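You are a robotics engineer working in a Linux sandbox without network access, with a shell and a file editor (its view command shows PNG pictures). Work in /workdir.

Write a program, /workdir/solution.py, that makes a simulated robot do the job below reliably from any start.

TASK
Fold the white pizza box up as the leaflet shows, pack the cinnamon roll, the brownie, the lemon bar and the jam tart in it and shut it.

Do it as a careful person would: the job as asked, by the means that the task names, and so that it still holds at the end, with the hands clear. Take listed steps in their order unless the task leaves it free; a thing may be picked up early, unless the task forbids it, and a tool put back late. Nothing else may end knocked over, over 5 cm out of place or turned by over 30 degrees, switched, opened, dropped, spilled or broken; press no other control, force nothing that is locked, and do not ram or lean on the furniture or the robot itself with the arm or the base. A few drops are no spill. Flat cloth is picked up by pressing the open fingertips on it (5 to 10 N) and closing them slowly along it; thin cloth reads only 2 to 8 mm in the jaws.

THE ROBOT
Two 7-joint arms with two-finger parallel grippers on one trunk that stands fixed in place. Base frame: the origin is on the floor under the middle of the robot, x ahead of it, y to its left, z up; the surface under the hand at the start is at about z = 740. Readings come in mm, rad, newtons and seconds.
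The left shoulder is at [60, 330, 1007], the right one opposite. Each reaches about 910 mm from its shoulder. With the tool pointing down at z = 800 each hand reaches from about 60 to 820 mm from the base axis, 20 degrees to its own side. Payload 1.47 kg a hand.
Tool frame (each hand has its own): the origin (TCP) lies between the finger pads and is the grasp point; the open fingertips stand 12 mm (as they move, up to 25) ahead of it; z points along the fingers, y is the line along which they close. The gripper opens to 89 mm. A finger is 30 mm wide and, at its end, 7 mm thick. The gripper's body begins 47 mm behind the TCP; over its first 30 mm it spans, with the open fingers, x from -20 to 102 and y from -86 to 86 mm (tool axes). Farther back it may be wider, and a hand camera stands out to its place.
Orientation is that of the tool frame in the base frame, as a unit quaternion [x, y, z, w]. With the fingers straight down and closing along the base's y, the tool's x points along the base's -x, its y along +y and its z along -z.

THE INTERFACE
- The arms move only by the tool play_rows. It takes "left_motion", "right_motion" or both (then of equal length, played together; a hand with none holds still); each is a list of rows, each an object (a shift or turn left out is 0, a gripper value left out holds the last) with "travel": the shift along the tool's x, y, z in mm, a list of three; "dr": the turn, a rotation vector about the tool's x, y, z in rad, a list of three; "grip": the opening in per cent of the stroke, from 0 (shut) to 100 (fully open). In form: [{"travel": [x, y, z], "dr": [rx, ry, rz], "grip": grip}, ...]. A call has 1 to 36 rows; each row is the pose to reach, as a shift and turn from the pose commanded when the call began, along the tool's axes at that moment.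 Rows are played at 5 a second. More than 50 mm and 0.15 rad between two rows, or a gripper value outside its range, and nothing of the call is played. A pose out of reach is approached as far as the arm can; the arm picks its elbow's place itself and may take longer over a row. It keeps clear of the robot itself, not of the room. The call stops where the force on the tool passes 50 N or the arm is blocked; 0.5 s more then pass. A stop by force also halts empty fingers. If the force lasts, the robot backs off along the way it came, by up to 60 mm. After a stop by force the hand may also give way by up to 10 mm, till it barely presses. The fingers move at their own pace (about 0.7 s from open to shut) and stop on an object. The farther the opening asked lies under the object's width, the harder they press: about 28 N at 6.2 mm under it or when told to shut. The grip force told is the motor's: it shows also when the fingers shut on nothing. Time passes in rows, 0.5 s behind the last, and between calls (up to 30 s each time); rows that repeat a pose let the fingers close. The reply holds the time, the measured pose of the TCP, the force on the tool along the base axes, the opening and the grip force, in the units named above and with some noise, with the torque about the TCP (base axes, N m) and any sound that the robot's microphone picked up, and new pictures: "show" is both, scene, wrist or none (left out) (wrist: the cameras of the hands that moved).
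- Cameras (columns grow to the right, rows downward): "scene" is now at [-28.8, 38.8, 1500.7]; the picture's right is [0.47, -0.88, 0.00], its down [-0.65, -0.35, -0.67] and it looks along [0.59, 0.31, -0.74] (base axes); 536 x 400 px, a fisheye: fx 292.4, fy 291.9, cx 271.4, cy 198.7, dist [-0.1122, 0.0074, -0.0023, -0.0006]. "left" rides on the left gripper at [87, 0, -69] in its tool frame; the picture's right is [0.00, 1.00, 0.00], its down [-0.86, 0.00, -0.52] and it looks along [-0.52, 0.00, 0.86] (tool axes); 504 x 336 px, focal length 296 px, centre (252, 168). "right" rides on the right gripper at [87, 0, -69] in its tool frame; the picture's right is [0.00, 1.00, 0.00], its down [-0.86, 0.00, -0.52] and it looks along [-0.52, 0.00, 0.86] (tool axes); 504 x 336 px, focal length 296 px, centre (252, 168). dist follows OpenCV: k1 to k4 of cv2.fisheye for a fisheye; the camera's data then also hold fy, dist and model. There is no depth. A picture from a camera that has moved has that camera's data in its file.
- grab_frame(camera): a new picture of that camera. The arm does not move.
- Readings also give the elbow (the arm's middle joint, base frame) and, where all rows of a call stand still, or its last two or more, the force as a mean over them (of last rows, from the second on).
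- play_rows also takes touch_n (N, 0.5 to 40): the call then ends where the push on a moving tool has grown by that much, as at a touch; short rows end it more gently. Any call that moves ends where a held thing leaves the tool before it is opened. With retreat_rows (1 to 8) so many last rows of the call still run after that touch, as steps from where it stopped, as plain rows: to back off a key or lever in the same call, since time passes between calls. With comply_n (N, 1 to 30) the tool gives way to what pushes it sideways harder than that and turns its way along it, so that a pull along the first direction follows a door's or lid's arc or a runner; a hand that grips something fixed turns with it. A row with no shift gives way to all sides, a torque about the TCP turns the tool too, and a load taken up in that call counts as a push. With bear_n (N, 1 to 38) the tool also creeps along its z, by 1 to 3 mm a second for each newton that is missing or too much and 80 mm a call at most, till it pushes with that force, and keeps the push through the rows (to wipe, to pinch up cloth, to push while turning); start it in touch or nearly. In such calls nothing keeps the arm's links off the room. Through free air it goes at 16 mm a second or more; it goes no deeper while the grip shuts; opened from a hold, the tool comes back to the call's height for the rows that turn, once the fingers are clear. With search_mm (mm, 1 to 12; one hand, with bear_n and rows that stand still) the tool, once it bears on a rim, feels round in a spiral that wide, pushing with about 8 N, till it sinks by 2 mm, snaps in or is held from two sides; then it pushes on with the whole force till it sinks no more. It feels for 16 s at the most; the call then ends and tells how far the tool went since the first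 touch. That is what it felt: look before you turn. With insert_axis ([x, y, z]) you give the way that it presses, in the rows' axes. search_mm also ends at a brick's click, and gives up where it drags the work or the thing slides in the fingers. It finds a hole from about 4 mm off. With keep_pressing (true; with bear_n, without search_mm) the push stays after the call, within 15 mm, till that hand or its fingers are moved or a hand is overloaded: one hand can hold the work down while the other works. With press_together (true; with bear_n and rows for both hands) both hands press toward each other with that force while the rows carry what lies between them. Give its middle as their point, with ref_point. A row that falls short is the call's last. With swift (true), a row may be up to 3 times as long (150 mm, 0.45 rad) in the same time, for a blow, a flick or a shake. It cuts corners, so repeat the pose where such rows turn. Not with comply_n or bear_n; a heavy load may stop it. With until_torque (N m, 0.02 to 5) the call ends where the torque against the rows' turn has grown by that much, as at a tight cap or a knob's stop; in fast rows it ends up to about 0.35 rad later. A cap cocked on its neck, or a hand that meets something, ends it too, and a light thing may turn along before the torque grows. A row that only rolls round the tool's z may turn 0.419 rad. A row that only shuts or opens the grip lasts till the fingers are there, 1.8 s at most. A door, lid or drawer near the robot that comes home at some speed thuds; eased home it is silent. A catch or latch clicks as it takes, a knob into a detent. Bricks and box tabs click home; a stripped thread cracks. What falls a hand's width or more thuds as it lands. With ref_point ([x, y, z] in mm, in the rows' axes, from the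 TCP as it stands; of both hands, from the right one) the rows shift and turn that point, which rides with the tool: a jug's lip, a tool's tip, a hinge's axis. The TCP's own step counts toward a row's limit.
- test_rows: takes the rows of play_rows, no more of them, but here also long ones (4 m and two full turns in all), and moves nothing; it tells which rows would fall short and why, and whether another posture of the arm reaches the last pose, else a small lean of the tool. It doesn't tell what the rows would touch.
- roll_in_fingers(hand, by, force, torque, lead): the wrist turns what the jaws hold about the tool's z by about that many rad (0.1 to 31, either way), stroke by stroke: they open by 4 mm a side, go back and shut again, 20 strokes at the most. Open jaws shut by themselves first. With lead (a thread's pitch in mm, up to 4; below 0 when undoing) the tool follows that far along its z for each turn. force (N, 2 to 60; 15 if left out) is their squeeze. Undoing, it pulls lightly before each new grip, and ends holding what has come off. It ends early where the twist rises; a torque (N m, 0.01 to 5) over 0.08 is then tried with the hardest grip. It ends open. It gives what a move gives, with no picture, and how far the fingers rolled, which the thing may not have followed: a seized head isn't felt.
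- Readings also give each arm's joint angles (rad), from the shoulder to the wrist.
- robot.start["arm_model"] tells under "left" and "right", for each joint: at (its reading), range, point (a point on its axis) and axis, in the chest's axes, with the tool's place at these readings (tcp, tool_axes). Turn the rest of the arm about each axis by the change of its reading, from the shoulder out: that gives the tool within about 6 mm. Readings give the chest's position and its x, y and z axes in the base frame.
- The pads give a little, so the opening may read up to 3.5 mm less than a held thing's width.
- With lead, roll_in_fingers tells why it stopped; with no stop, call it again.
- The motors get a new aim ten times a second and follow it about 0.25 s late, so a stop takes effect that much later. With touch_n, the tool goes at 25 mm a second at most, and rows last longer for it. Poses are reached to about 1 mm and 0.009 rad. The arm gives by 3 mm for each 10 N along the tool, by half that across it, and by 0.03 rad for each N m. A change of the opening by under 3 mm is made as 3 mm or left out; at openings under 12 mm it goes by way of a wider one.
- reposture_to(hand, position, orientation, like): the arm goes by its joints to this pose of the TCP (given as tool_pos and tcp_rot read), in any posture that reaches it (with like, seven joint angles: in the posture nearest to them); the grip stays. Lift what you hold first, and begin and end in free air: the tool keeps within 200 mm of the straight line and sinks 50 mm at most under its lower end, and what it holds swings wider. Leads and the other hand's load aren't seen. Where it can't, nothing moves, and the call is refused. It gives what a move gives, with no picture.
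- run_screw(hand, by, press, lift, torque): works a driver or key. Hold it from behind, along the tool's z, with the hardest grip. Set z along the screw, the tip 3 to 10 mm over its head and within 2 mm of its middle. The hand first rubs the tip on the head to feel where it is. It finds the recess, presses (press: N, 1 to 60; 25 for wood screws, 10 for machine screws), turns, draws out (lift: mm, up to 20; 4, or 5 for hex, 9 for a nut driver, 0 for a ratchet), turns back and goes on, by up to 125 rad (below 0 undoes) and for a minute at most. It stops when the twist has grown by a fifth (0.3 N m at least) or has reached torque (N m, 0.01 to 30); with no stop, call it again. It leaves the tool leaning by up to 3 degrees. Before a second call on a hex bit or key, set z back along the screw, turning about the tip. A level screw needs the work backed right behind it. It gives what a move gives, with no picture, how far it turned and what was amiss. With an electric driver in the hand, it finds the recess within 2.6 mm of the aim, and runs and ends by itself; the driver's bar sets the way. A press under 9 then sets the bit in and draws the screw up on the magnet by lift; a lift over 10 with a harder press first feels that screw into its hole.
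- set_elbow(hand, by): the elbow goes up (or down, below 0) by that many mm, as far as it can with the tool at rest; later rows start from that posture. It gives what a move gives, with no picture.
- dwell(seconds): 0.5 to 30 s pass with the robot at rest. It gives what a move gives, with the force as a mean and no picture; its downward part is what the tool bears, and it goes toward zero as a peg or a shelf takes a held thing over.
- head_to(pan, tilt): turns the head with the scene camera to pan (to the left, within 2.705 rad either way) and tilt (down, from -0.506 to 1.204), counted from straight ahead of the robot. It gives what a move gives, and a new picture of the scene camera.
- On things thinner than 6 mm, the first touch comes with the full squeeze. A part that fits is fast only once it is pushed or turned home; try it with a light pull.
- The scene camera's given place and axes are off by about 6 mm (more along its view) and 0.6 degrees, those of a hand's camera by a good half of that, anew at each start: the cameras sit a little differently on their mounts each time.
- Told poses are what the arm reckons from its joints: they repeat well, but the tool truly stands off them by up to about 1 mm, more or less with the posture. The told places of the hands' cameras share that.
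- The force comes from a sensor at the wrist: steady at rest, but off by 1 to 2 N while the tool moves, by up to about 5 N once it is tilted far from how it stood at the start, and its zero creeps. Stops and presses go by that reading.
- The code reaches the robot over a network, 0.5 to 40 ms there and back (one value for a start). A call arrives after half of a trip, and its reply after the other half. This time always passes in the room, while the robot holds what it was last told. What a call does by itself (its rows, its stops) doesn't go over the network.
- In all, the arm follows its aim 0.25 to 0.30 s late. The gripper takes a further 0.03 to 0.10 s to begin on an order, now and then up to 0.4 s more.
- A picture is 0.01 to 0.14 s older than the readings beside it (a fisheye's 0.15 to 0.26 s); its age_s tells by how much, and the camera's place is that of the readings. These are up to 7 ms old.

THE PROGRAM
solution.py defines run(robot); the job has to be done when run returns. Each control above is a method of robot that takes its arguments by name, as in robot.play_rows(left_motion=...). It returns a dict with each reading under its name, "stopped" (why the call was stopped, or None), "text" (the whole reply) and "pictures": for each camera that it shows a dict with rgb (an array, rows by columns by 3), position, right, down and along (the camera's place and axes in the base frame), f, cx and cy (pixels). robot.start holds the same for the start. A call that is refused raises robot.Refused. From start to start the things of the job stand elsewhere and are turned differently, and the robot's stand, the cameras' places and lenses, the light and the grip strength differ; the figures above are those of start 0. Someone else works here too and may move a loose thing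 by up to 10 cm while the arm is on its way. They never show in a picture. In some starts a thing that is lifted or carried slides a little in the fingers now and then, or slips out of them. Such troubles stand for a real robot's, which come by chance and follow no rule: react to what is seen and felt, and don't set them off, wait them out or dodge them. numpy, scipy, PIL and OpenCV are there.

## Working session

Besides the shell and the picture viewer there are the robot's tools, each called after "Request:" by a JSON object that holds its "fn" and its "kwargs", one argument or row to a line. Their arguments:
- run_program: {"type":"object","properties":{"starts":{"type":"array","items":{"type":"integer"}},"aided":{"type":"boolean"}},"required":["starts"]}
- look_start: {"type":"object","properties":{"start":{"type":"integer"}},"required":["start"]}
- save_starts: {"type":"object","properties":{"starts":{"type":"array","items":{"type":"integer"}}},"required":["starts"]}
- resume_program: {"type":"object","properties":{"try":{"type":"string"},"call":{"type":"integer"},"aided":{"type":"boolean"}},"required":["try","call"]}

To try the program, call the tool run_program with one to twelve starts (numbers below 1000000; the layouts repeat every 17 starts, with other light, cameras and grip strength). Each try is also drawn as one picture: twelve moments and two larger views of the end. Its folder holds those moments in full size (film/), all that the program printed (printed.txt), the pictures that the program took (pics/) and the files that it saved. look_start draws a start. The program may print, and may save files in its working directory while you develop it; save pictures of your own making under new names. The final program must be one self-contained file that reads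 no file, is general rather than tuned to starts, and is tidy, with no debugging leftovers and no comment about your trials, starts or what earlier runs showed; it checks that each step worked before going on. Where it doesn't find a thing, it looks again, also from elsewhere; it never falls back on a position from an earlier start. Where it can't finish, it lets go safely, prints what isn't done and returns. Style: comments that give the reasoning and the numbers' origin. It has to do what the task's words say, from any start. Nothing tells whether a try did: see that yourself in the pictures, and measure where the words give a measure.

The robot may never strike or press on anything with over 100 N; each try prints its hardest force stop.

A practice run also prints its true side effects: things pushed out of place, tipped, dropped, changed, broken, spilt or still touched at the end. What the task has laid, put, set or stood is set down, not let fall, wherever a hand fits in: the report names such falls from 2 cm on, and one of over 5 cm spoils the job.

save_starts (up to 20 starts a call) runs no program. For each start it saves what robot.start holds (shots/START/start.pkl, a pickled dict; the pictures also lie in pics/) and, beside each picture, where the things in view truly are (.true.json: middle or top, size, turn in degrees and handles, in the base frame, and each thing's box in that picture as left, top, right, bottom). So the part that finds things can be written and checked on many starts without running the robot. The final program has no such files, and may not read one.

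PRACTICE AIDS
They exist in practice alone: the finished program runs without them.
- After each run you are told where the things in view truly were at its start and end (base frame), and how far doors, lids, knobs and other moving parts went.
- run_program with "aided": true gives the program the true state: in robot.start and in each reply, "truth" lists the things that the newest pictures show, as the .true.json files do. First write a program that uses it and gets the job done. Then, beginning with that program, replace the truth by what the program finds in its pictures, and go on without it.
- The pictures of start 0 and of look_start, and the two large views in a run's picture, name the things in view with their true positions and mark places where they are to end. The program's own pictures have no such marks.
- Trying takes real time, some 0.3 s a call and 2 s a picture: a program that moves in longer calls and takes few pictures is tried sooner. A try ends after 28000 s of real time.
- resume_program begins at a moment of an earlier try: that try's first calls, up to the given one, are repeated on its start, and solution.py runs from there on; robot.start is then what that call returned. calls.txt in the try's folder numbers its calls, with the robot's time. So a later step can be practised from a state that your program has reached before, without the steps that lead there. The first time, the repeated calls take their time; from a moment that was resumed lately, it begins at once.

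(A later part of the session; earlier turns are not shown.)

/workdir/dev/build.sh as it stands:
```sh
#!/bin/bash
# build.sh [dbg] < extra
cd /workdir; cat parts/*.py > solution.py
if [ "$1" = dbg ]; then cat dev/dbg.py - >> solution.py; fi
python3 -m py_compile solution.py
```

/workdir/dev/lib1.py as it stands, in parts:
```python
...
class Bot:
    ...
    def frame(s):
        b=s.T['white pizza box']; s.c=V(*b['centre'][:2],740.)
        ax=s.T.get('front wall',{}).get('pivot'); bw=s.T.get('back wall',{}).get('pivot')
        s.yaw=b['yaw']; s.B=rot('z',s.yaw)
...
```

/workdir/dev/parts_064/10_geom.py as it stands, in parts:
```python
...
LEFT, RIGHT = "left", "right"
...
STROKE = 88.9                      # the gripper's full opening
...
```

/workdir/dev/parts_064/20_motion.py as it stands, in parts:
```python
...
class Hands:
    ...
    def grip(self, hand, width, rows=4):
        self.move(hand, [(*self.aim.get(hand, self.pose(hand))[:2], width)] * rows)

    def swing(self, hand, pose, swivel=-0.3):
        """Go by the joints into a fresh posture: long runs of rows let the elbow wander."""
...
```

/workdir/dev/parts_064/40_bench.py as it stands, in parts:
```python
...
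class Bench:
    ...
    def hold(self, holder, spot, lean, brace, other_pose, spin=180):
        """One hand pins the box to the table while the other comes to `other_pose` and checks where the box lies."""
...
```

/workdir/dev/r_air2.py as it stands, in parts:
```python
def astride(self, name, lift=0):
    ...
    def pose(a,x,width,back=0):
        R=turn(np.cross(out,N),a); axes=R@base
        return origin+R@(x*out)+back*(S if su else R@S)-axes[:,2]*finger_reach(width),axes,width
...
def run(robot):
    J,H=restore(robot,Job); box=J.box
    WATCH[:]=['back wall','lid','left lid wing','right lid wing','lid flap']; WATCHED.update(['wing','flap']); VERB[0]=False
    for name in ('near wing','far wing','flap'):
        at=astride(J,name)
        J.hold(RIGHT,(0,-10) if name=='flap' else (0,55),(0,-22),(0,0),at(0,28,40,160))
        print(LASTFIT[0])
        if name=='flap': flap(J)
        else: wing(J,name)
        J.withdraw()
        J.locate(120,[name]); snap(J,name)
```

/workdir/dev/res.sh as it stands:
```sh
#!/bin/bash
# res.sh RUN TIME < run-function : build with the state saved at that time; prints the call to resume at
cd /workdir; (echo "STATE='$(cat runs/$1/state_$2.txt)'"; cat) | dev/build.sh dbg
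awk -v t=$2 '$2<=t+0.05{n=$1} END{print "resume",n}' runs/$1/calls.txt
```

```bash
cd /workdir; python3 - <<'E'
p='dev/r_air2.py'; s=open(p).read()
s=s.replace("""        at=astride(J,name)
        J.hold(RIGHT,(0,-10) if name=='flap' else (0,55),(0,-22),(0,0),at(0,28,40,160))
""","""        J.hold(RIGHT,(0,-10) if name=='flap' else (0,55),(0,-22),(0,0),box.frame.pose((0,230,270),270,STROKE))
        H.swing(LEFT,astride(J,name)(0,28,40,130)); H.grip(LEFT,40,1)
""")
open(p,'w').write(s)
E
dev/res.sh 065_start3 470.0 < dev/r_air2.py
```

```text
resume 265
```

Request:
{"fn": "resume_program", "kwargs": {
  "try": "065_start3",
  "call": 265,
  "aided": true
}}

```text
start 3: the program ran to its end; ended at 665 s after 129 calls; force stops 0; side effects: none; picture: runs/069_start3/film.png
truly, at the start (base frame, mm): white pizza box middle [418.0, 75.0, 741.0], turned 12.0 degrees; cinnamon roll middle [461.0, -244.0, 758.0], turned -3.0 degrees; white pizza box inside top [418.0, 77.0, 743.0], turned 12.0 degrees; brownie middle [528.0, -334.0, 755.0], turned 2.0 degrees; lemon bar middle [456.0, -330.0, 755.0], turned -7.0 degrees; jam tart middle [533.0, -248.0, 754.0], turned -3.0 degrees; white pizza box right side middle [521.0, 97.0, 741.0], turned to 0.0 degrees (shut 90.0, open 0.0); white pizza box front wall middle [442.0, -33.0, 741.0], turned to -0.0 degrees (shut 90.0, open 0.0); white pizza box right front ear middle [545.0, -13.0, 741.0], turned to -0.0 degrees (shut 90.0, open 0.0); white pizza box wall top middle [447.0, -59.0, 741.0], turned to -0.0 degrees (shut 90.0, open 0.0); white pizza box inner wall middle [453.0, -85.0, 741.0], turned to 0.0 degrees (shut 90.0, open 0.0); white pizza box left side middle [316.0, 53.0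, 741.0], turned to 0.0 degrees (shut 90.0, open 0.0); white pizza box back wall middle [395.0, 183.0, 741.0], turned to -0.0 degrees (shut 90.0, open 0.0); white pizza box left front ear middle [339.0, -57.0, 741.0], turned to -0.0 degrees (shut 90.0, open 0.0); white pizza box right back ear middle [498.0, 204.0, 741.0], turned to 0.0 degrees (shut 90.0, open 0.0); white pizza box left back ear middle [293.0, 160.0, 741.0], turned to 0.0 degrees (shut 90.0, open 0.0)
truly, at the end (base frame, mm): white pizza box middle [431.0, 185.0, 742.0], turned 0.0 degrees; cinnamon roll middle [461.0, -244.0, 758.0], turned -3.0 degrees; white pizza box inside top [431.0, 187.0, 743.0], turned 0.0 degrees; brownie middle [528.0, -334.0, 755.0], turned 2.0 degrees; lemon bar middle [456.0, -330.0, 755.0], turned -7.0 degrees; jam tart middle [533.0, -248.0, 754.0], turned -3.0 degrees; white pizza box lid flap middle [431.0, 434.0, 890.0], turned to 60.5 degrees (shut 90.0, open 0.0); white pizza box left lid wing middle [353.0, 364.0, 837.0], turned to 88.2 degrees (shut 90.0, open 0.0); white pizza box lid middle [431.0, 373.0, 821.0], turned to -0.1 degrees (shut 90.0, open 0.0); white pizza box right lid wing middle [508.0, 364.0, 837.0], turned to 89.4 degrees (shut 90.0, open 0.0); white pizza box left back ear middle [376.0, 270.0, 765.0], turned to 85.5 degrees (shut 90.0, open 0.0); white pizza box back wall middle [431.0, 290.0, 756.0], turned to 38.1 degrees (shut 90.0, open 0.0); white pizza box right back ear middle [486.0, 270.0, 765.0], turned to 85.5 degrees (shut 90.0, open 0.0); white pizza box left side middle [349.0, 185.0, 765.0], turned to 89.8 degrees (shut 90.0, open 0.0); white pizza box right side middle [513.0, 185.0, 765.0], turned to 89.8 degrees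 (shut 90.0, open 0.0); white pizza box wall top middle [431.0, 101.0, 788.0], turned to 94.9 degrees (shut 90.0, open 0.0)
truly, parts that move: white pizza box right side turns from 90 (shut) to 0 (open) degrees: 0 at the start, 0 to 89.8 on the way, 89.8 at the end; white pizza box front wall turns from 90 (shut) to 0 (open) degrees: -0 at the start, -0 to 89.4 on the way, 89.4 at the end; white pizza box right front ear turns from 90 (shut) to 0 (open) degrees: -0 at the start, -0 to 89.6 on the way, 89.6 at the end; white pizza box wall top turns from 90 (shut) to 0 (open) degrees: -0 at the start, -0 to 94.9 on the way, 94.9 at the end; white pizza box inner wall turns from 90 (shut) to 0 (open) degrees: 0 at the start, 0 to 90.1 on the way, 84.2 at the end; white pizza box left side turns from 90 (shut) to 0 (open) degrees: 0 at the start, 0 to 89.8 on the way, 89.8 at the end; white pizza box back wall turns from 90 (shut) to 0 (open) degrees: -0 at the start, -0 to 42.3 on the way, 38.1 at the end; white pizza box left front ear turns from 90 (shut) to 0 (open) degrees: -0 at the start, -0 to 89.6 on the way, 89.6 at the end
```

```bash
cd /workdir; d=$(ls -d runs/* | tail -1); echo $d; sed -E 's/ fw=90[^ ]* wt=[^ ]* iw=[^ ]*//; s/ (ns|nfe|nbe|fs|ffe|fbe)=[^ ]*//g' $d/log.txt | cut -c1-190; tail -5 $d/printed.txt
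```

```text
runs/069_start3
[8 t=485] hold q=0.86 [429.3 182.2] -0.4 err [ 0.1 -0.6] 0.2 bw=36/35 l=-1
  wing:1452 t=501 gap 140 l [-64 209 117] F[0 -3 -3] w3 | bw=36 l=-2 llw=115 rlw=0 lf=0 yaw -0.3 g25
  wing:1453 t=504 gap 140 | bw=36 l=-2 llw=115 rlw=0 lf=0 yaw -0.3 g25
  wing:1454 t=506 gap 148 l [-84 208 119] F[0 -1 -1] w3 | bw=36 l=-2 llw=75 rlw=0 lf=0 yaw -0.8 g25
  wing:1455 t=507 gap 145 l [-84 208 118] F[0 -0 -0] w22 | bw=36 l=-2 llw=64 rlw=0 lf=0 yaw -0.8 g0
  wing:1456 t=509 gap 187 l [-84 249 148] F[1 -0 -0] w22 | bw=36 l=-2 llw=64 rlw=0 lf=0 yaw -0.8 g0
  wing:1461 t=514 gap 170 l [-89 229 89] F[1 0 -0] w47 | bw=36 l=-2 llw=64 rlw=0 lf=0 yaw -0.6 g0
  wing:1462 t=515 gap 156 l [-76 218 104] F[-1 -0 -0] w48 | bw=39 l=-1 llw=68 rlw=0 lf=0 yaw -0.6 g0
  wing:1464 t=517 gap 156 l [-73 217 105] F[-2 -0 -1] w42 | bw=39 l=-1 llw=86 rlw=0 lf=0 yaw -0.6 g0
  wing:1464 t=518 gap 152 l [-70 217 106] F[-3 0 0] w33 | bw=39 l=-1 llw=108 rlw=0 lf=0 yaw -0.6 g1
  wing:1464 t=519 gap 149 l [-69 217 106] F[-4 1 1] w26 | bw=38 l=-1 llw=123 rlw=0 lf=0 yaw -0.6 g1
  wing:1464 t=520 gap 148 l [-65 218 104] F[-4 0 0] w16 | bw=38 l=-1 llw=149 rlw=0 lf=0 yaw -0.8 g3
  wing:1465 t=528 gap 148 | bw=38 l=-1 llw=149 rlw=0 lf=0 yaw -0.8 g3
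  wing:1466 t=530 gap 168 l [-85 226 94] F[1 -0 0] w45 | bw=38 l=-1 llw=88 rlw=0 lf=0 yaw -0.8 g0
  wing:1467 t=533 gap 229 l [-86 345 185] F[0 0 -0] w45 | bw=38 l=-1 llw=88 rlw=0 lf=0 yaw -0.8 g0
[33 t=543] locate q=0.79 [429.8 181. ] -0.7 err [ 0.2 -2. ] 0.2 bw=38/38 l=-1/-1 nw=87/88
--- near wing t=543.3
[41 t=557] hold q=0.85 [431.2 184.8] -0.6 err [-0.1 -0.1] 0.1 bw=39/38 l=-2/-1 nw=88/88
  wing:1452 t=571 gap 139 l [66 203 124] F[5 0 -1] w3 | bw=41 l=-3 llw=88 rlw=116 lf=0 yaw -0.3 g25
  wing:1453 t=575 gap 139 | bw=41 l=-3 llw=88 rlw=116 lf=0 yaw -0.4 g25
  wing:1454 t=577 gap 145 l [83 203 125] F[-1 3 2] w3 | bw=40 l=-2 llw=88 rlw=75 lf=0 yaw -0.4 g24
  wing:1455 t=578 gap 139 l [83 202 124] F[0 -0 -0] w22 | bw=40 l=-2 llw=88 rlw=65 lf=0 yaw -0.4 g0
  wing:1456 t=579 gap 183 l [83 242 155] F[0 -0 -0] w22 | bw=40 l=-2 llw=88 rlw=65 lf=0 yaw -0.3 g0
  wing:1461 t=585 gap 112 l [89 225 96] F[1 0 0] w47 | bw=40 l=-2 llw=88 rlw=65 lf=0 yaw -0.3 g0
  wing:1462 t=586 gap 106 l [76 213 110] F[2 -0 -0] w47 | bw=41 l=-1 llw=88 rlw=70 lf=0 yaw -0.3 g1
  wing:1464 t=587 gap 105 l [74 210 113] F[2 -1 -1] w42 | bw=42 l=-1 llw=88 rlw=88 lf=0 yaw -0.3 g0
  wing:1464 t=588 gap 104 l [71 211 113] F[4 -0 -0] w35 | bw=42 l=-1 llw=88 rlw=108 lf=0 yaw -0.3 g1
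  wing:1464 t=589 gap 100 l [68 211 114] F[6 -0 -0] w26 | bw=41 l=-1 llw=88 rlw=125 lf=0 yaw -0.3 g2
  wing:1464 t=590 gap 99 l [65 212 113] F[4 -0 -0] w16 | bw=41 l=-1 llw=88 rlw=151 lf=0 yaw -0.4 g3
  wing:1465 t=598 gap 98 | bw=41 l=-1 llw=88 rlw=151 lf=0 yaw -0.1 g2
  wing:1466 t=601 gap 112 l [86 221 101] F[1 -0 0] w45 | bw=40 l=-1 llw=88 rlw=89 lf=0 yaw -0.1 g0
   !! 60 wing:1467 left hand out of reach, approached as far as the arm can: row 6 (row 6: joint 7 at its end (1 is at the shoulder); short by 5.0 mm
  wing:1467 t=603 gap 150 l [86 315 181] F[0 -0 0] w45 | bw=40 l=-1 llw=88 rlw=89 lf=0 yaw -0.1 g0
[66 t=614] locate q=0.78 [431.1 182. ] -0.2 err [-0.1 -2.8] -0.2 bw=37/40 l=-0/-1 nw=85/88 fw=89/89
--- far wing t=613.8
[74 t=628] hold q=0.85 [431.4 184.3] 0.1 err [ 0.1 -0.8] 0.1 bw=37/39 l=1/-1 nw=88/88 fw=89/89
  flap:1472 t=644 gap 44 l [1 244 139] F[-2 -1 0] w3 | l=2 llw=88 rlw=89 lf=104 yaw -0.4 g25
  flap:1473 t=652 gap 44 | l=2 llw=88 rlw=89 lf=104 yaw -0.4 g25
  flap:1474 t=654 gap 172 l [-1 249 141] F[2 -1 -1] w3 | l=0 llw=88 rlw=89 lf=66 yaw 0.0 g25
  flap:1475 t=655 gap 173 l [-1 250 141] F[-0 -0 0] w22 | l=0 llw=88 rlw=89 lf=60 yaw 0.0 g0
  flap:1476 t=657 gap 189 l [0 229 218] F[0 -0 -0] w22 | bw=38 l=0 rlw=89 lf=60 yaw 0.1 g0
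[90 t=665] locate q=0.77 [431.2 181.9] 0.1 err [ 0.4 -2.9] 0.1 bw=36/38 l=2/-0 f=60/60 nw=86/88 fw=89/89
--- flap t=665.4
```

```bash
cd /workdir && ls dev dev/parts* && cat dev/build.sh && cat dev/r_full.py && cat dev/res.sh && wc -l dev/parts/*
```

```text
dev:
a.png
air.py
b.png
brief.sh
build.sh
dbg.py
fing.py
g1.py
g2.py
gaps.py
gaps2.py
hinge.py
kin.py
l.sh
last.sh
lib0.py
lib1.py
lifts.py
logp.py
m0.png
m1.png
mk.sh
mont.py
off.py
parts_060
parts_064
r.py
r_air.py
r_air2.py
r_front.py
r_full.py
r_lift.py
reach.py
rect.py
res.pkl
res.sh
sim.py
sum.sh
t1.py
t2.py
tab.py
tops.py
v1.py
v2.py
v3.py
v4.py
v5.py
v6.py
v7.py
v8.py
vis.py
x35.py
x37.py
x38.py
x45.py
x46.py

dev/parts_060:
10_geom.py
20_motion.py
30_see.py
35_room.py
37_pastry.py
40_bench.py
50_fold.py
60_pack.py
70_shut.py
90_run.py

dev/parts_064:
10_geom.py
20_motion.py
30_see.py
35_room.py
37_pastry.py
40_bench.py
50_fold.py
60_pack.py
70_shut.py
90_run.py
#!/bin/bash
# build.sh [dbg] < extra
cd /workdir; cat parts/*.py > solution.py
if [ "$1" = dbg ]; then cat dev/dbg.py - >> solution.py; fi
python3 -m py_compile solution.py
def run(robot):
    take(robot.start); _run(robot); angles(JOB[0].hands,'end')
#!/bin/bash
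# res.sh RUN TIME < run-function : build with the state saved at that time; prints the call to resume at
cd /workdir; (echo "STATE='$(cat runs/$1/state_$2.txt)'"; cat) | dev/build.sh dbg
awk -v t=$2 '$2<=t+0.05{n=$1} END{print "resume",n}' runs/$1/calls.txtwc: 'dev/parts/*': No such file or directory
```

```bash
cd /workdir && cat dev/parts/50_fold.py
```

```text
cat: dev/parts/50_fold.py: No such file or directory
```

```bash
cd /workdir && cat dev/r_air.py; echo ------; cat dev/r_air2.py; echo -----; cat dev/air.py
```

```text
def tipped(self, hinge_v, v, lean):
    box=self.box
    def side(a, width, n=22):
        slant = 90 - box.angle["far side"]
        place, axes, _ = box.frame.pose((81.4 + n * sind(slant), v, n * cosd(slant)), 270, width, (slant, lean))
        hinge, tip = box.frame.world((0, hinge_v, CARD / 2)), turn(box.frame.axes[:, 0], -np.sign(hinge_v) * a)
        return hinge + tip @ (place - hinge), tip @ axes, width
    return side
def run(robot):
    J,H=restore(robot,Job); box=J.box
    J.bring()
    WATCH[:]=['back wall','lid','left back ear']; WATCHED.update(['run'])
    side=tipped(J,86.6,0,-35)
    H.swing(LEFT,side(0,30,130)); H.grip(LEFT,30,1)
    J.pinch_card(LEFT, side(0, 30, 70), side(0, 30))
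    H.move(LEFT, [side(a, 0) for a in range(8, 49, 8)], 80)
    H.move(LEFT, [side(a, 0) for a in range(56, 89, 8)], 80)
    H.wait(7)
    H.move(LEFT, [side(a, 0) for a in range(81, 40, -8)], 80)
    H.move(LEFT, [side(a, 0) for a in range(33, 0, -8)], 80)
    H.grip(LEFT, 30, 3)
    H.move(LEFT, [side(0, 30, 90)])
    box.angle.update({"back wall": 39.0, "lid": 1.0})
    J.withdraw()
    J.locate(100, ["back wall"])
    snap(J,'raised')
------
def astride(self, name, lift=0):
    box=self.box; wall,lid=box.angle["back wall"]+lift,box.angle["lid"]
    U,S,N=(box.frame.axes@turn((1,0,0),wall+lid)).T
    su={"near wing":-1,"far wing":1,"flap":0}[name]
    out=su*U if su else S
    origin=box.frame.world((76.5*su,*lid_point(wall,lid,120 if su else 163.7,0)))
    cam=-out if su else U
    base=turn(N,-22*su)@np.array([cam,np.cross(-S,cam),-S]).T
    def pose(a,x,width,back=0):
        R=turn(np.cross(out,N),a); axes=R@base
        return origin+R@(x*out)+back*(S if su else R@S)-axes[:,2]*finger_reach(width),axes,width
    return pose
def wing(self,name):
    H=self.hands; at=astride(self,name)
    self.pinch_card(LEFT,at(0,28,40,60),at(0,28,40))
    H.move(LEFT,[at(a,28,0) for a in np.linspace(14,115,8)],60)
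    H.wait(3)
    H.move(LEFT,[at(a,28,0) for a in (95,75)],60)
    H.grip(LEFT,22,3)
    H.move(LEFT,[at(75,28,22,50)],100)
    at=astride(self,name,2.5)
    def jaws(a,short=0,back=0,r=28):
        h=(180-a)/2
        return at(-h,14+short-r*cosd(h)+CARD/2*sind(h),2*r*sind(h)+CARD*cosd(h),back)
    H.move(LEFT,[at(30,45,36,60),at(-15,45,50,60),jaws(70,22,60),jaws(70,22)],100)
    H.move(LEFT,[jaws(70)],30)
    for A in ((80,90),(100,110),(120,130),(140,153)):
        H.move(LEFT,[jaws(a) for a in A],20)
    H.wait(7)
    H.move(LEFT,[jaws(a) for a in (135,115,95,80)]+[jaws(80,18)],40)
    H.move(LEFT,[jaws(80,18,150)],120)
    self.box.angle[name]=92.
def flap(self):
    H=self.hands; at=astride(self,'flap')
    self.pinch_card(LEFT,at(0,10,40,45),at(0,10,40))
    H.move(LEFT,[at(a,10,0) for a in range(15,106,15)],60)
    H.wait(7)
    H.move(LEFT,[at(a,10,0) for a in (90,75,66)],60)
    H.grip(LEFT,22,3)
    H.move(LEFT,[at(66,10,22,80)],100)
    self.box.angle['flap']=63.
def run(robot):
    J,H=restore(robot,Job); box=J.box
    WATCH[:]=['back wall','lid','left lid wing','right lid wing','lid flap']; WATCHED.update(['wing','flap']); VERB[0]=False
    for name in ('near wing','far wing','flap'):
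        J.hold(RIGHT,(0,-10) if name=='flap' else (0,55),(0,-22),(0,0),box.frame.pose((0,230,270),270,STROKE))
        H.swing(LEFT,astride(J,name)(0,28,40,130)); H.grip(LEFT,40,1)
        print(LASTFIT[0])
        if name=='flap': flap(J)
        else: wing(J,name)
        J.withdraw()
        J.locate(120,[name]); snap(J,name)
-----
exec(open('/workdir/dev/sim.py').read())
def lidpose(B,th,su,cam,a,r,s,w,du=0,dn=0):
    # hand along the crease, rolled by a about it; tip r from the crease
    L=B.axes@turn((1,0,0),th); o=B.world((0,86.6,1.3))+L@vec(su*76.5,46.7,0)
    roll=turn((0,-su,0),a)
    base=np.array([[cam,0,0],[0,0,cam],[0,-1,0]],float).T   # x, y, z columns
    R=L@roll@base
    tip=o+L@(roll@vec(su*r,s,0)+vec(su*du,0,dn))
    return tip-R[:,2]*finger_reach(w),R,w
def track(arm,poses,q):
    out=[]
    for place,axes,_ in poses:
        for _ in range(80):
            at,rot,points,ja=arm.forward(q)
            e=np.r_[(place-at)/300,Rotation.from_matrix(axes@rot.T).as_rotvec()]
            if np.abs(e).max()<1e-3: break
            J=np.vstack([np.cross(ja,at-points).T/300,ja.T])
            st=J.T@np.linalg.solve(J@J.T+1e-3*np.eye(6),e); q=q+st*min(1,.2/np.abs(st).max())
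        out.append(q)
    return np.array(out)
if __name__=='__main__':
  for bx,by in ((385,185),(405,137),(432,185),(490,140)):
    B=Frame(bx,by,740,0); print('box',bx,by)
    pr=B.pose((0,55,3),180,0,(0,-20)); qr=ARM[RIGHT].posture(pr,-.7)
    for su in (-1,1):
        for cam in (-1,1):
            P=[lidpose(B,39,su,cam,a,24,132,3) for a in range(0,101,10)]
            assert np.linalg.det(P[0][1])>0
            q=ARM[LEFT].posture(P[0])
            if q is None: print(su,cam,'none'); continue
            Q=track(ARM[LEFT],P,q)
            g=min(gap(balls(ARM[LEFT],x,3),balls(ARM[RIGHT],qr,0))[0] for x in Q[::5])
            print(su,cam,Q[0],Q[-1],'gap %.0f'%g)
```

```bash
cd /workdir && wc -l parts/* && cat parts/10_geom.py parts/20_motion.py
```

```text
   77 parts/10_geom.py
  165 parts/20_motion.py
  225 parts/30_see.py
   64 parts/35_room.py
   54 parts/37_pastry.py
  215 parts/40_bench.py
  269 parts/50_fold.py
  120 parts/60_pack.py
   80 parts/70_shut.py
   18 parts/90_run.py
 1287 total
import re

import cv2
import numpy as np
from scipy import ndimage
from scipy.optimize import least_squares
from scipy.spatial.transform import Rotation

LEFT, RIGHT = "left", "right"
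UP = np.array([0.0, 0.0, 1.0])
DOWN = np.diag([-1.0, 1.0, -1.0])  # tool axes with the fingers down and the camera toward the robot
STROKE = 88.9                      # the gripper's full opening
TABLE = 740.0                      # height of the table top
CARD = 2.6                         # thickness of the card
TIN = TABLE + 4                    # height of the baking tin's floor
CAMERA = np.array([87.0, 0, -69])  # a hand's camera in its tool frame
CUBE = [(x, y, z) for x in (-1, 1) for y in (-1, 1) for z in (-1, 1)]


class Trouble(Exception):
    """A step did not work out."""


def vec(*a):
    return np.array(a, float)


def sind(a):
    return np.sin(np.radians(a))


def cosd(a):
    return np.cos(np.radians(a))


def wrap(a):
    return (a + 180.0) % 360.0 - 180.0


def turn(axis, degrees):
    """Rotation matrix about an axis."""
    x, y, z = np.asarray(axis, float) / np.linalg.norm(axis)
    k = np.array([[0, -z, y], [z, 0, -x], [-y, x, 0]])
    return np.eye(3) + sind(degrees) * k + (1 - cosd(degrees)) * k @ k


def finger_reach(width):
    """How far the fingertips stand ahead of the TCP: they ride on 54.8 mm parallel links."""
    return np.sqrt(54.8 ** 2 - (width / 2 - 9) ** 2) - 29.7


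class Frame:
    """A frame that lies on the table: origin and turn about the vertical."""

    def __init__(self, x, y, z, yaw):
        self.origin, self.yaw, self.axes = vec(x, y, z), float(yaw), turn(UP, yaw)

    def world(self, p):
        return np.asarray(p, float) @ self.axes.T + self.origin

    def local(self, p):
        return (np.asarray(p, float) - self.origin) @ self.axes

    def sub(self, x, y, yaw):
        return Frame(*self.world((x, y, 0)), self.yaw + yaw)

    def pose(self, tip, spin, width=0.0, lean=(0, 0), side=0.0):
        """Hand pose (TCP, axes, opening) with the fingertips' middle at `tip`.

        The hand is spun by `spin` degrees from DOWN and leans toward +x, +y by `lean` degrees.
        With `side`, the point placed at `tip` lies that far along the closing line instead."""
        tilt = np.hypot(*lean)
        axes = self.axes @ (turn((-lean[1], lean[0], 0), tilt) if tilt else np.eye(3)) @ turn(UP, spin) @ DOWN
        return self.world(tip) - axes @ vec(0, side, finger_reach(width)), axes, width


ROOM = Frame(0, 0, TABLE, 0)


# ---------------------------------------------------------------- the arms

class Arm:
    """One arm's kinematics, from the model that the robot gives at the start."""

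    def __init__(self, start, hand):
        model = start["arm_model"][hand]
        chest, at = np.array(start["chest axes"]).T, np.array(start["chest position"])
        self.mirror = 1 if hand == RIGHT else -1
        self.zero, self.limits = np.array(model["at"]), np.array(model["range"])
        self.points = np.array(model["point"]) @ chest.T + at
        self.joint_axes = np.array(model["axis"]) @ chest.T
        self.tcp = chest @ model["tcp"] + at
        self.tool = Rotation.from_matrix(chest @ np.array(model["tool_axes"]).T).as_matrix()

    def forward(self, q):
        rot, shift, points, axes = np.eye(3), np.zeros(3), [], []
        for point, axis, angle in zip(self.points, self.joint_axes, np.degrees(q - self.zero)):
            points.append(rot @ point + shift)
            axes.append(rot @ axis)
            step = turn(axis, angle)
            shift, rot = shift + rot @ (point - step @ point), rot @ step
        return rot @ self.tcp + shift, rot @ self.tool, np.array(points), np.array(axes)

    def balls(self, q, width):
        """The arm and its hand as a string of balls (x, y, z, radius), sized from pictures of it."""
        tcp, tool, p, axes = self.forward(np.array(q))
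        elbow = p[4] + axes[4] * ((p[3] - p[4]) @ axes[4])
        hand = lambda *a: tcp + tool @ a
        links = [(p[0], p[1], 80), (p[1], p[2], 80), (p[2], p[3], 65), (p[3] - axes[3] * 55, p[3] + axes[3] * 55, 60),
                 (p[3], elbow, 60), (elbow, p[4], 55), (p[5] - axes[5] * 35, p[5] + axes[5] * 35, 48),
                 (p[6] - tool[:, 2] * 105, p[6], 45), (hand(35, 0, -120), hand(87, 0, -82), 22)]
        ahead = finger_reach(width)
        for s in (-1, 1):
            knuckle = hand(0, s * (width / 2 + 10), ahead - 45)
            links += [(hand(0, s * 22, -135), hand(0, s * 22, -75), 35), (hand(0, s * (width / 2 + 4), ahead - 8), knuckle, 17),
                      (knuckle, hand(0, s * (0.4 * width + 40), ahead - 70), 17)]
        return np.array([(*at, r) for a, b, r in links for at in np.linspace(a, b, int(np.linalg.norm(b - a) / r * 2) + 2)])

    def posture(self, pose, swivel=-0.3):
        """Joint angles for a pose with the elbow up and a little out, or None if out of reach."""
        place, axes = pose[:2]
        bearing = self.mirror * np.arctan2(*(place - self.points[0])[1::-1])
        spin = np.arctan2(-axes[0, 1], axes[1, 1]) * self.mirror
        for twist in (swivel, swivel + 0.5, swivel - 0.5):
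            q = vec(bearing - twist, 0.4, twist, 1.7, 0, 1.2, bearing - spin - np.pi)
            for _ in range(60):
                at, rot, points, joint_axes = self.forward(q)
                error = np.r_[(place - at) / 300, Rotation.from_matrix(axes @ rot.T).as_rotvec()]
                if np.abs(error).max() < 1e-3:
                    break
                jac = np.vstack([np.cross(joint_axes, at - points).T / 300, joint_axes.T]) * (1, 1, .2, 1, 1, 1, 1)
                step = jac.T @ np.linalg.solve(jac @ jac.T + 1e-3 * np.eye(6), error) * (1, 1, .2, 1, 1, 1, 1)
                q += step * min(1.0, 0.3 / np.abs(step).max())
            q[6] = np.radians(wrap(np.degrees(q[6])))
            if np.abs(error).max() < 2e-3 and min((q - self.limits[:, 0]).min(), (self.limits[:, 1] - q).min()) > 0.12:
                return q
        return None


class Hands:
    """Moves the hands along absolute poses, and keeps the newest readings."""

    def __init__(self, robot):
        self.robot, self.reading = robot, dict(robot.start)
        self.arm = {h: Arm(robot.start, h) for h in (LEFT, RIGHT)}
        self.asked = {h: robot.start[h + "_grip_width"] for h in (LEFT, RIGHT)}
        self.carrying, self.clicks = False, 0
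        self.aim = {}  # the pose last commanded, where known: under load the hand stands some mm off it

    def call(self, name, **args):
        try:
            reply = getattr(self.robot, name)(**args)
        except self.robot.Refused as refusal:
            raise Trouble(str(refusal))
        self.reading.update(reply)
        self.clicks += sum(line.count("click") for line in reply["text"].splitlines() if "heard" in line)
        return reply

    def balls(self):
        return np.vstack([arm.balls(self.reading[h + "_joint angles"], self.opening(h)) for h, arm in self.arm.items()])

    def pose(self, hand, shift=(0, 0, 0), width=None):
        axes = Rotation.from_quat(self.reading[hand + "_tcp_rot"]).as_matrix()
        return vec(*self.reading[hand + "_tool_pos"]) + shift, axes, self.asked[hand] if width is None else width

    def opening(self, hand):
        return self.reading[hand + "_grip_width"]

    def tip(self, hand, side=0.0):
        place, axes, _ = self.pose(hand)
        return place + axes @ vec(0, side, finger_reach(self.opening(hand)))

    def force(self, hand):
        return vec(*self.reading[hand + "_force"])

    def squeeze(self, hand):
        return self.reading[hand + "_finger_force"]

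    def move_both(self, paths, speed=200.0, push=None, **options):
        """Play each hand's list of poses together. `push` is (newtons, direction) to bear with."""
        starts = {h: self.aim[h] if h in self.aim and np.linalg.norm(self.force(h)) > 1.5 else self.pose(h) for h in paths}
        self.aim = {}
        dense = {h: [] for h in paths}
        last = dict(starts)
        for targets in zip(*paths.values()):
            legs = {h: (last[h], t, Rotation.from_matrix(last[h][1].T @ t[1]).as_rotvec()) for h, t in zip(paths, targets)}
            # five rows a second, each within the 50 mm and 0.15 rad that a row may take
            count = int(np.ceil(max(max(np.linalg.norm(b[0] - a[0]) / min(speed / 5, 45), np.linalg.norm(r) / 0.13, 1)
                                    for a, b, r in legs.values())))
            for h, (a, b, r) in legs.items():
                for t in np.arange(1, count + 1) / count:
                    dense[h].append((a[0] + (b[0] - a[0]) * t, a[1] @ Rotation.from_rotvec(r * t).as_matrix(),
                                     a[2] + (b[2] - a[2]) * t))
                last[h] = b
        first, total = 0, len(dense[next(iter(paths))])
        while first < total:
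            args = dict(options)
            for h, (place, axes, _) in starts.items():
                chunk = dense[h][first:first + 36]
                args[h + "_motion"] = [{"travel": (axes.T @ (p - place)).tolist(),
                                        "dr": Rotation.from_matrix(axes.T @ r).as_rotvec().tolist(),
                                        "grip": float(np.clip(100 * w / STROKE, 0, 100))} for p, r, w in chunk]
                if push:
                    args.update(bear_n=push[0], insert_axis=(axes.T @ push[1] / np.linalg.norm(push[1])).tolist())
                starts[h], self.asked[h] = chunk[-1], chunk[-1][2]
            stopped = self.call("play_rows", **args)["stopped"]
            if not stopped:
                first += 36
            elif "touch_n" in options and "as was asked" in stopped:
                return True
            elif "left the tool" in stopped and not (self.carrying and self.squeeze(RIGHT) < 1.2):
                # card or cake that gives way between the fingers reads like a lost load: go on from that row
                row = re.search(r"row (\d+)", stopped)
                first = min(first + max(int(row.group(1)) - 1, 1) if row else total, total - 1)
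                starts = {h: self.pose(h) for h in paths}
            else:
                raise Trouble(stopped)
        self.aim = {} if push else starts
        return False

    def move(self, hand, poses, speed=200.0, **options):
        """One hand along a list of poses; tells whether a touch ended the move."""
        return self.move_both({hand: poses}, speed, **options)

    def bear(self, hand, newtons, direction, seconds, keep=False):
        options = {"keep_pressing": True} if keep else {}
        self.move(hand, [self.pose(hand)] * int(seconds * 5), push=(newtons, direction), **options)

    def wait(self, seconds):
        self.call("dwell", seconds=seconds)

    def grip(self, hand, width, rows=4):
        self.move(hand, [(*self.aim.get(hand, self.pose(hand))[:2], width)] * rows)

    def swing(self, hand, pose, swivel=-0.3):
        """Go by the joints into a fresh posture: long runs of rows let the elbow wander."""
        joints = self.arm[hand].posture(pose, swivel)
        if joints is None:
            raise Trouble("the %s hand does not reach %s" % (hand, pose[0].round()))
        self.aim = {}
        self.call("reposture_to", hand=hand, position=pose[0].tolist(),
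                  orientation=Rotation.from_matrix(pose[1]).as_quat().tolist(), like=joints.tolist())
```

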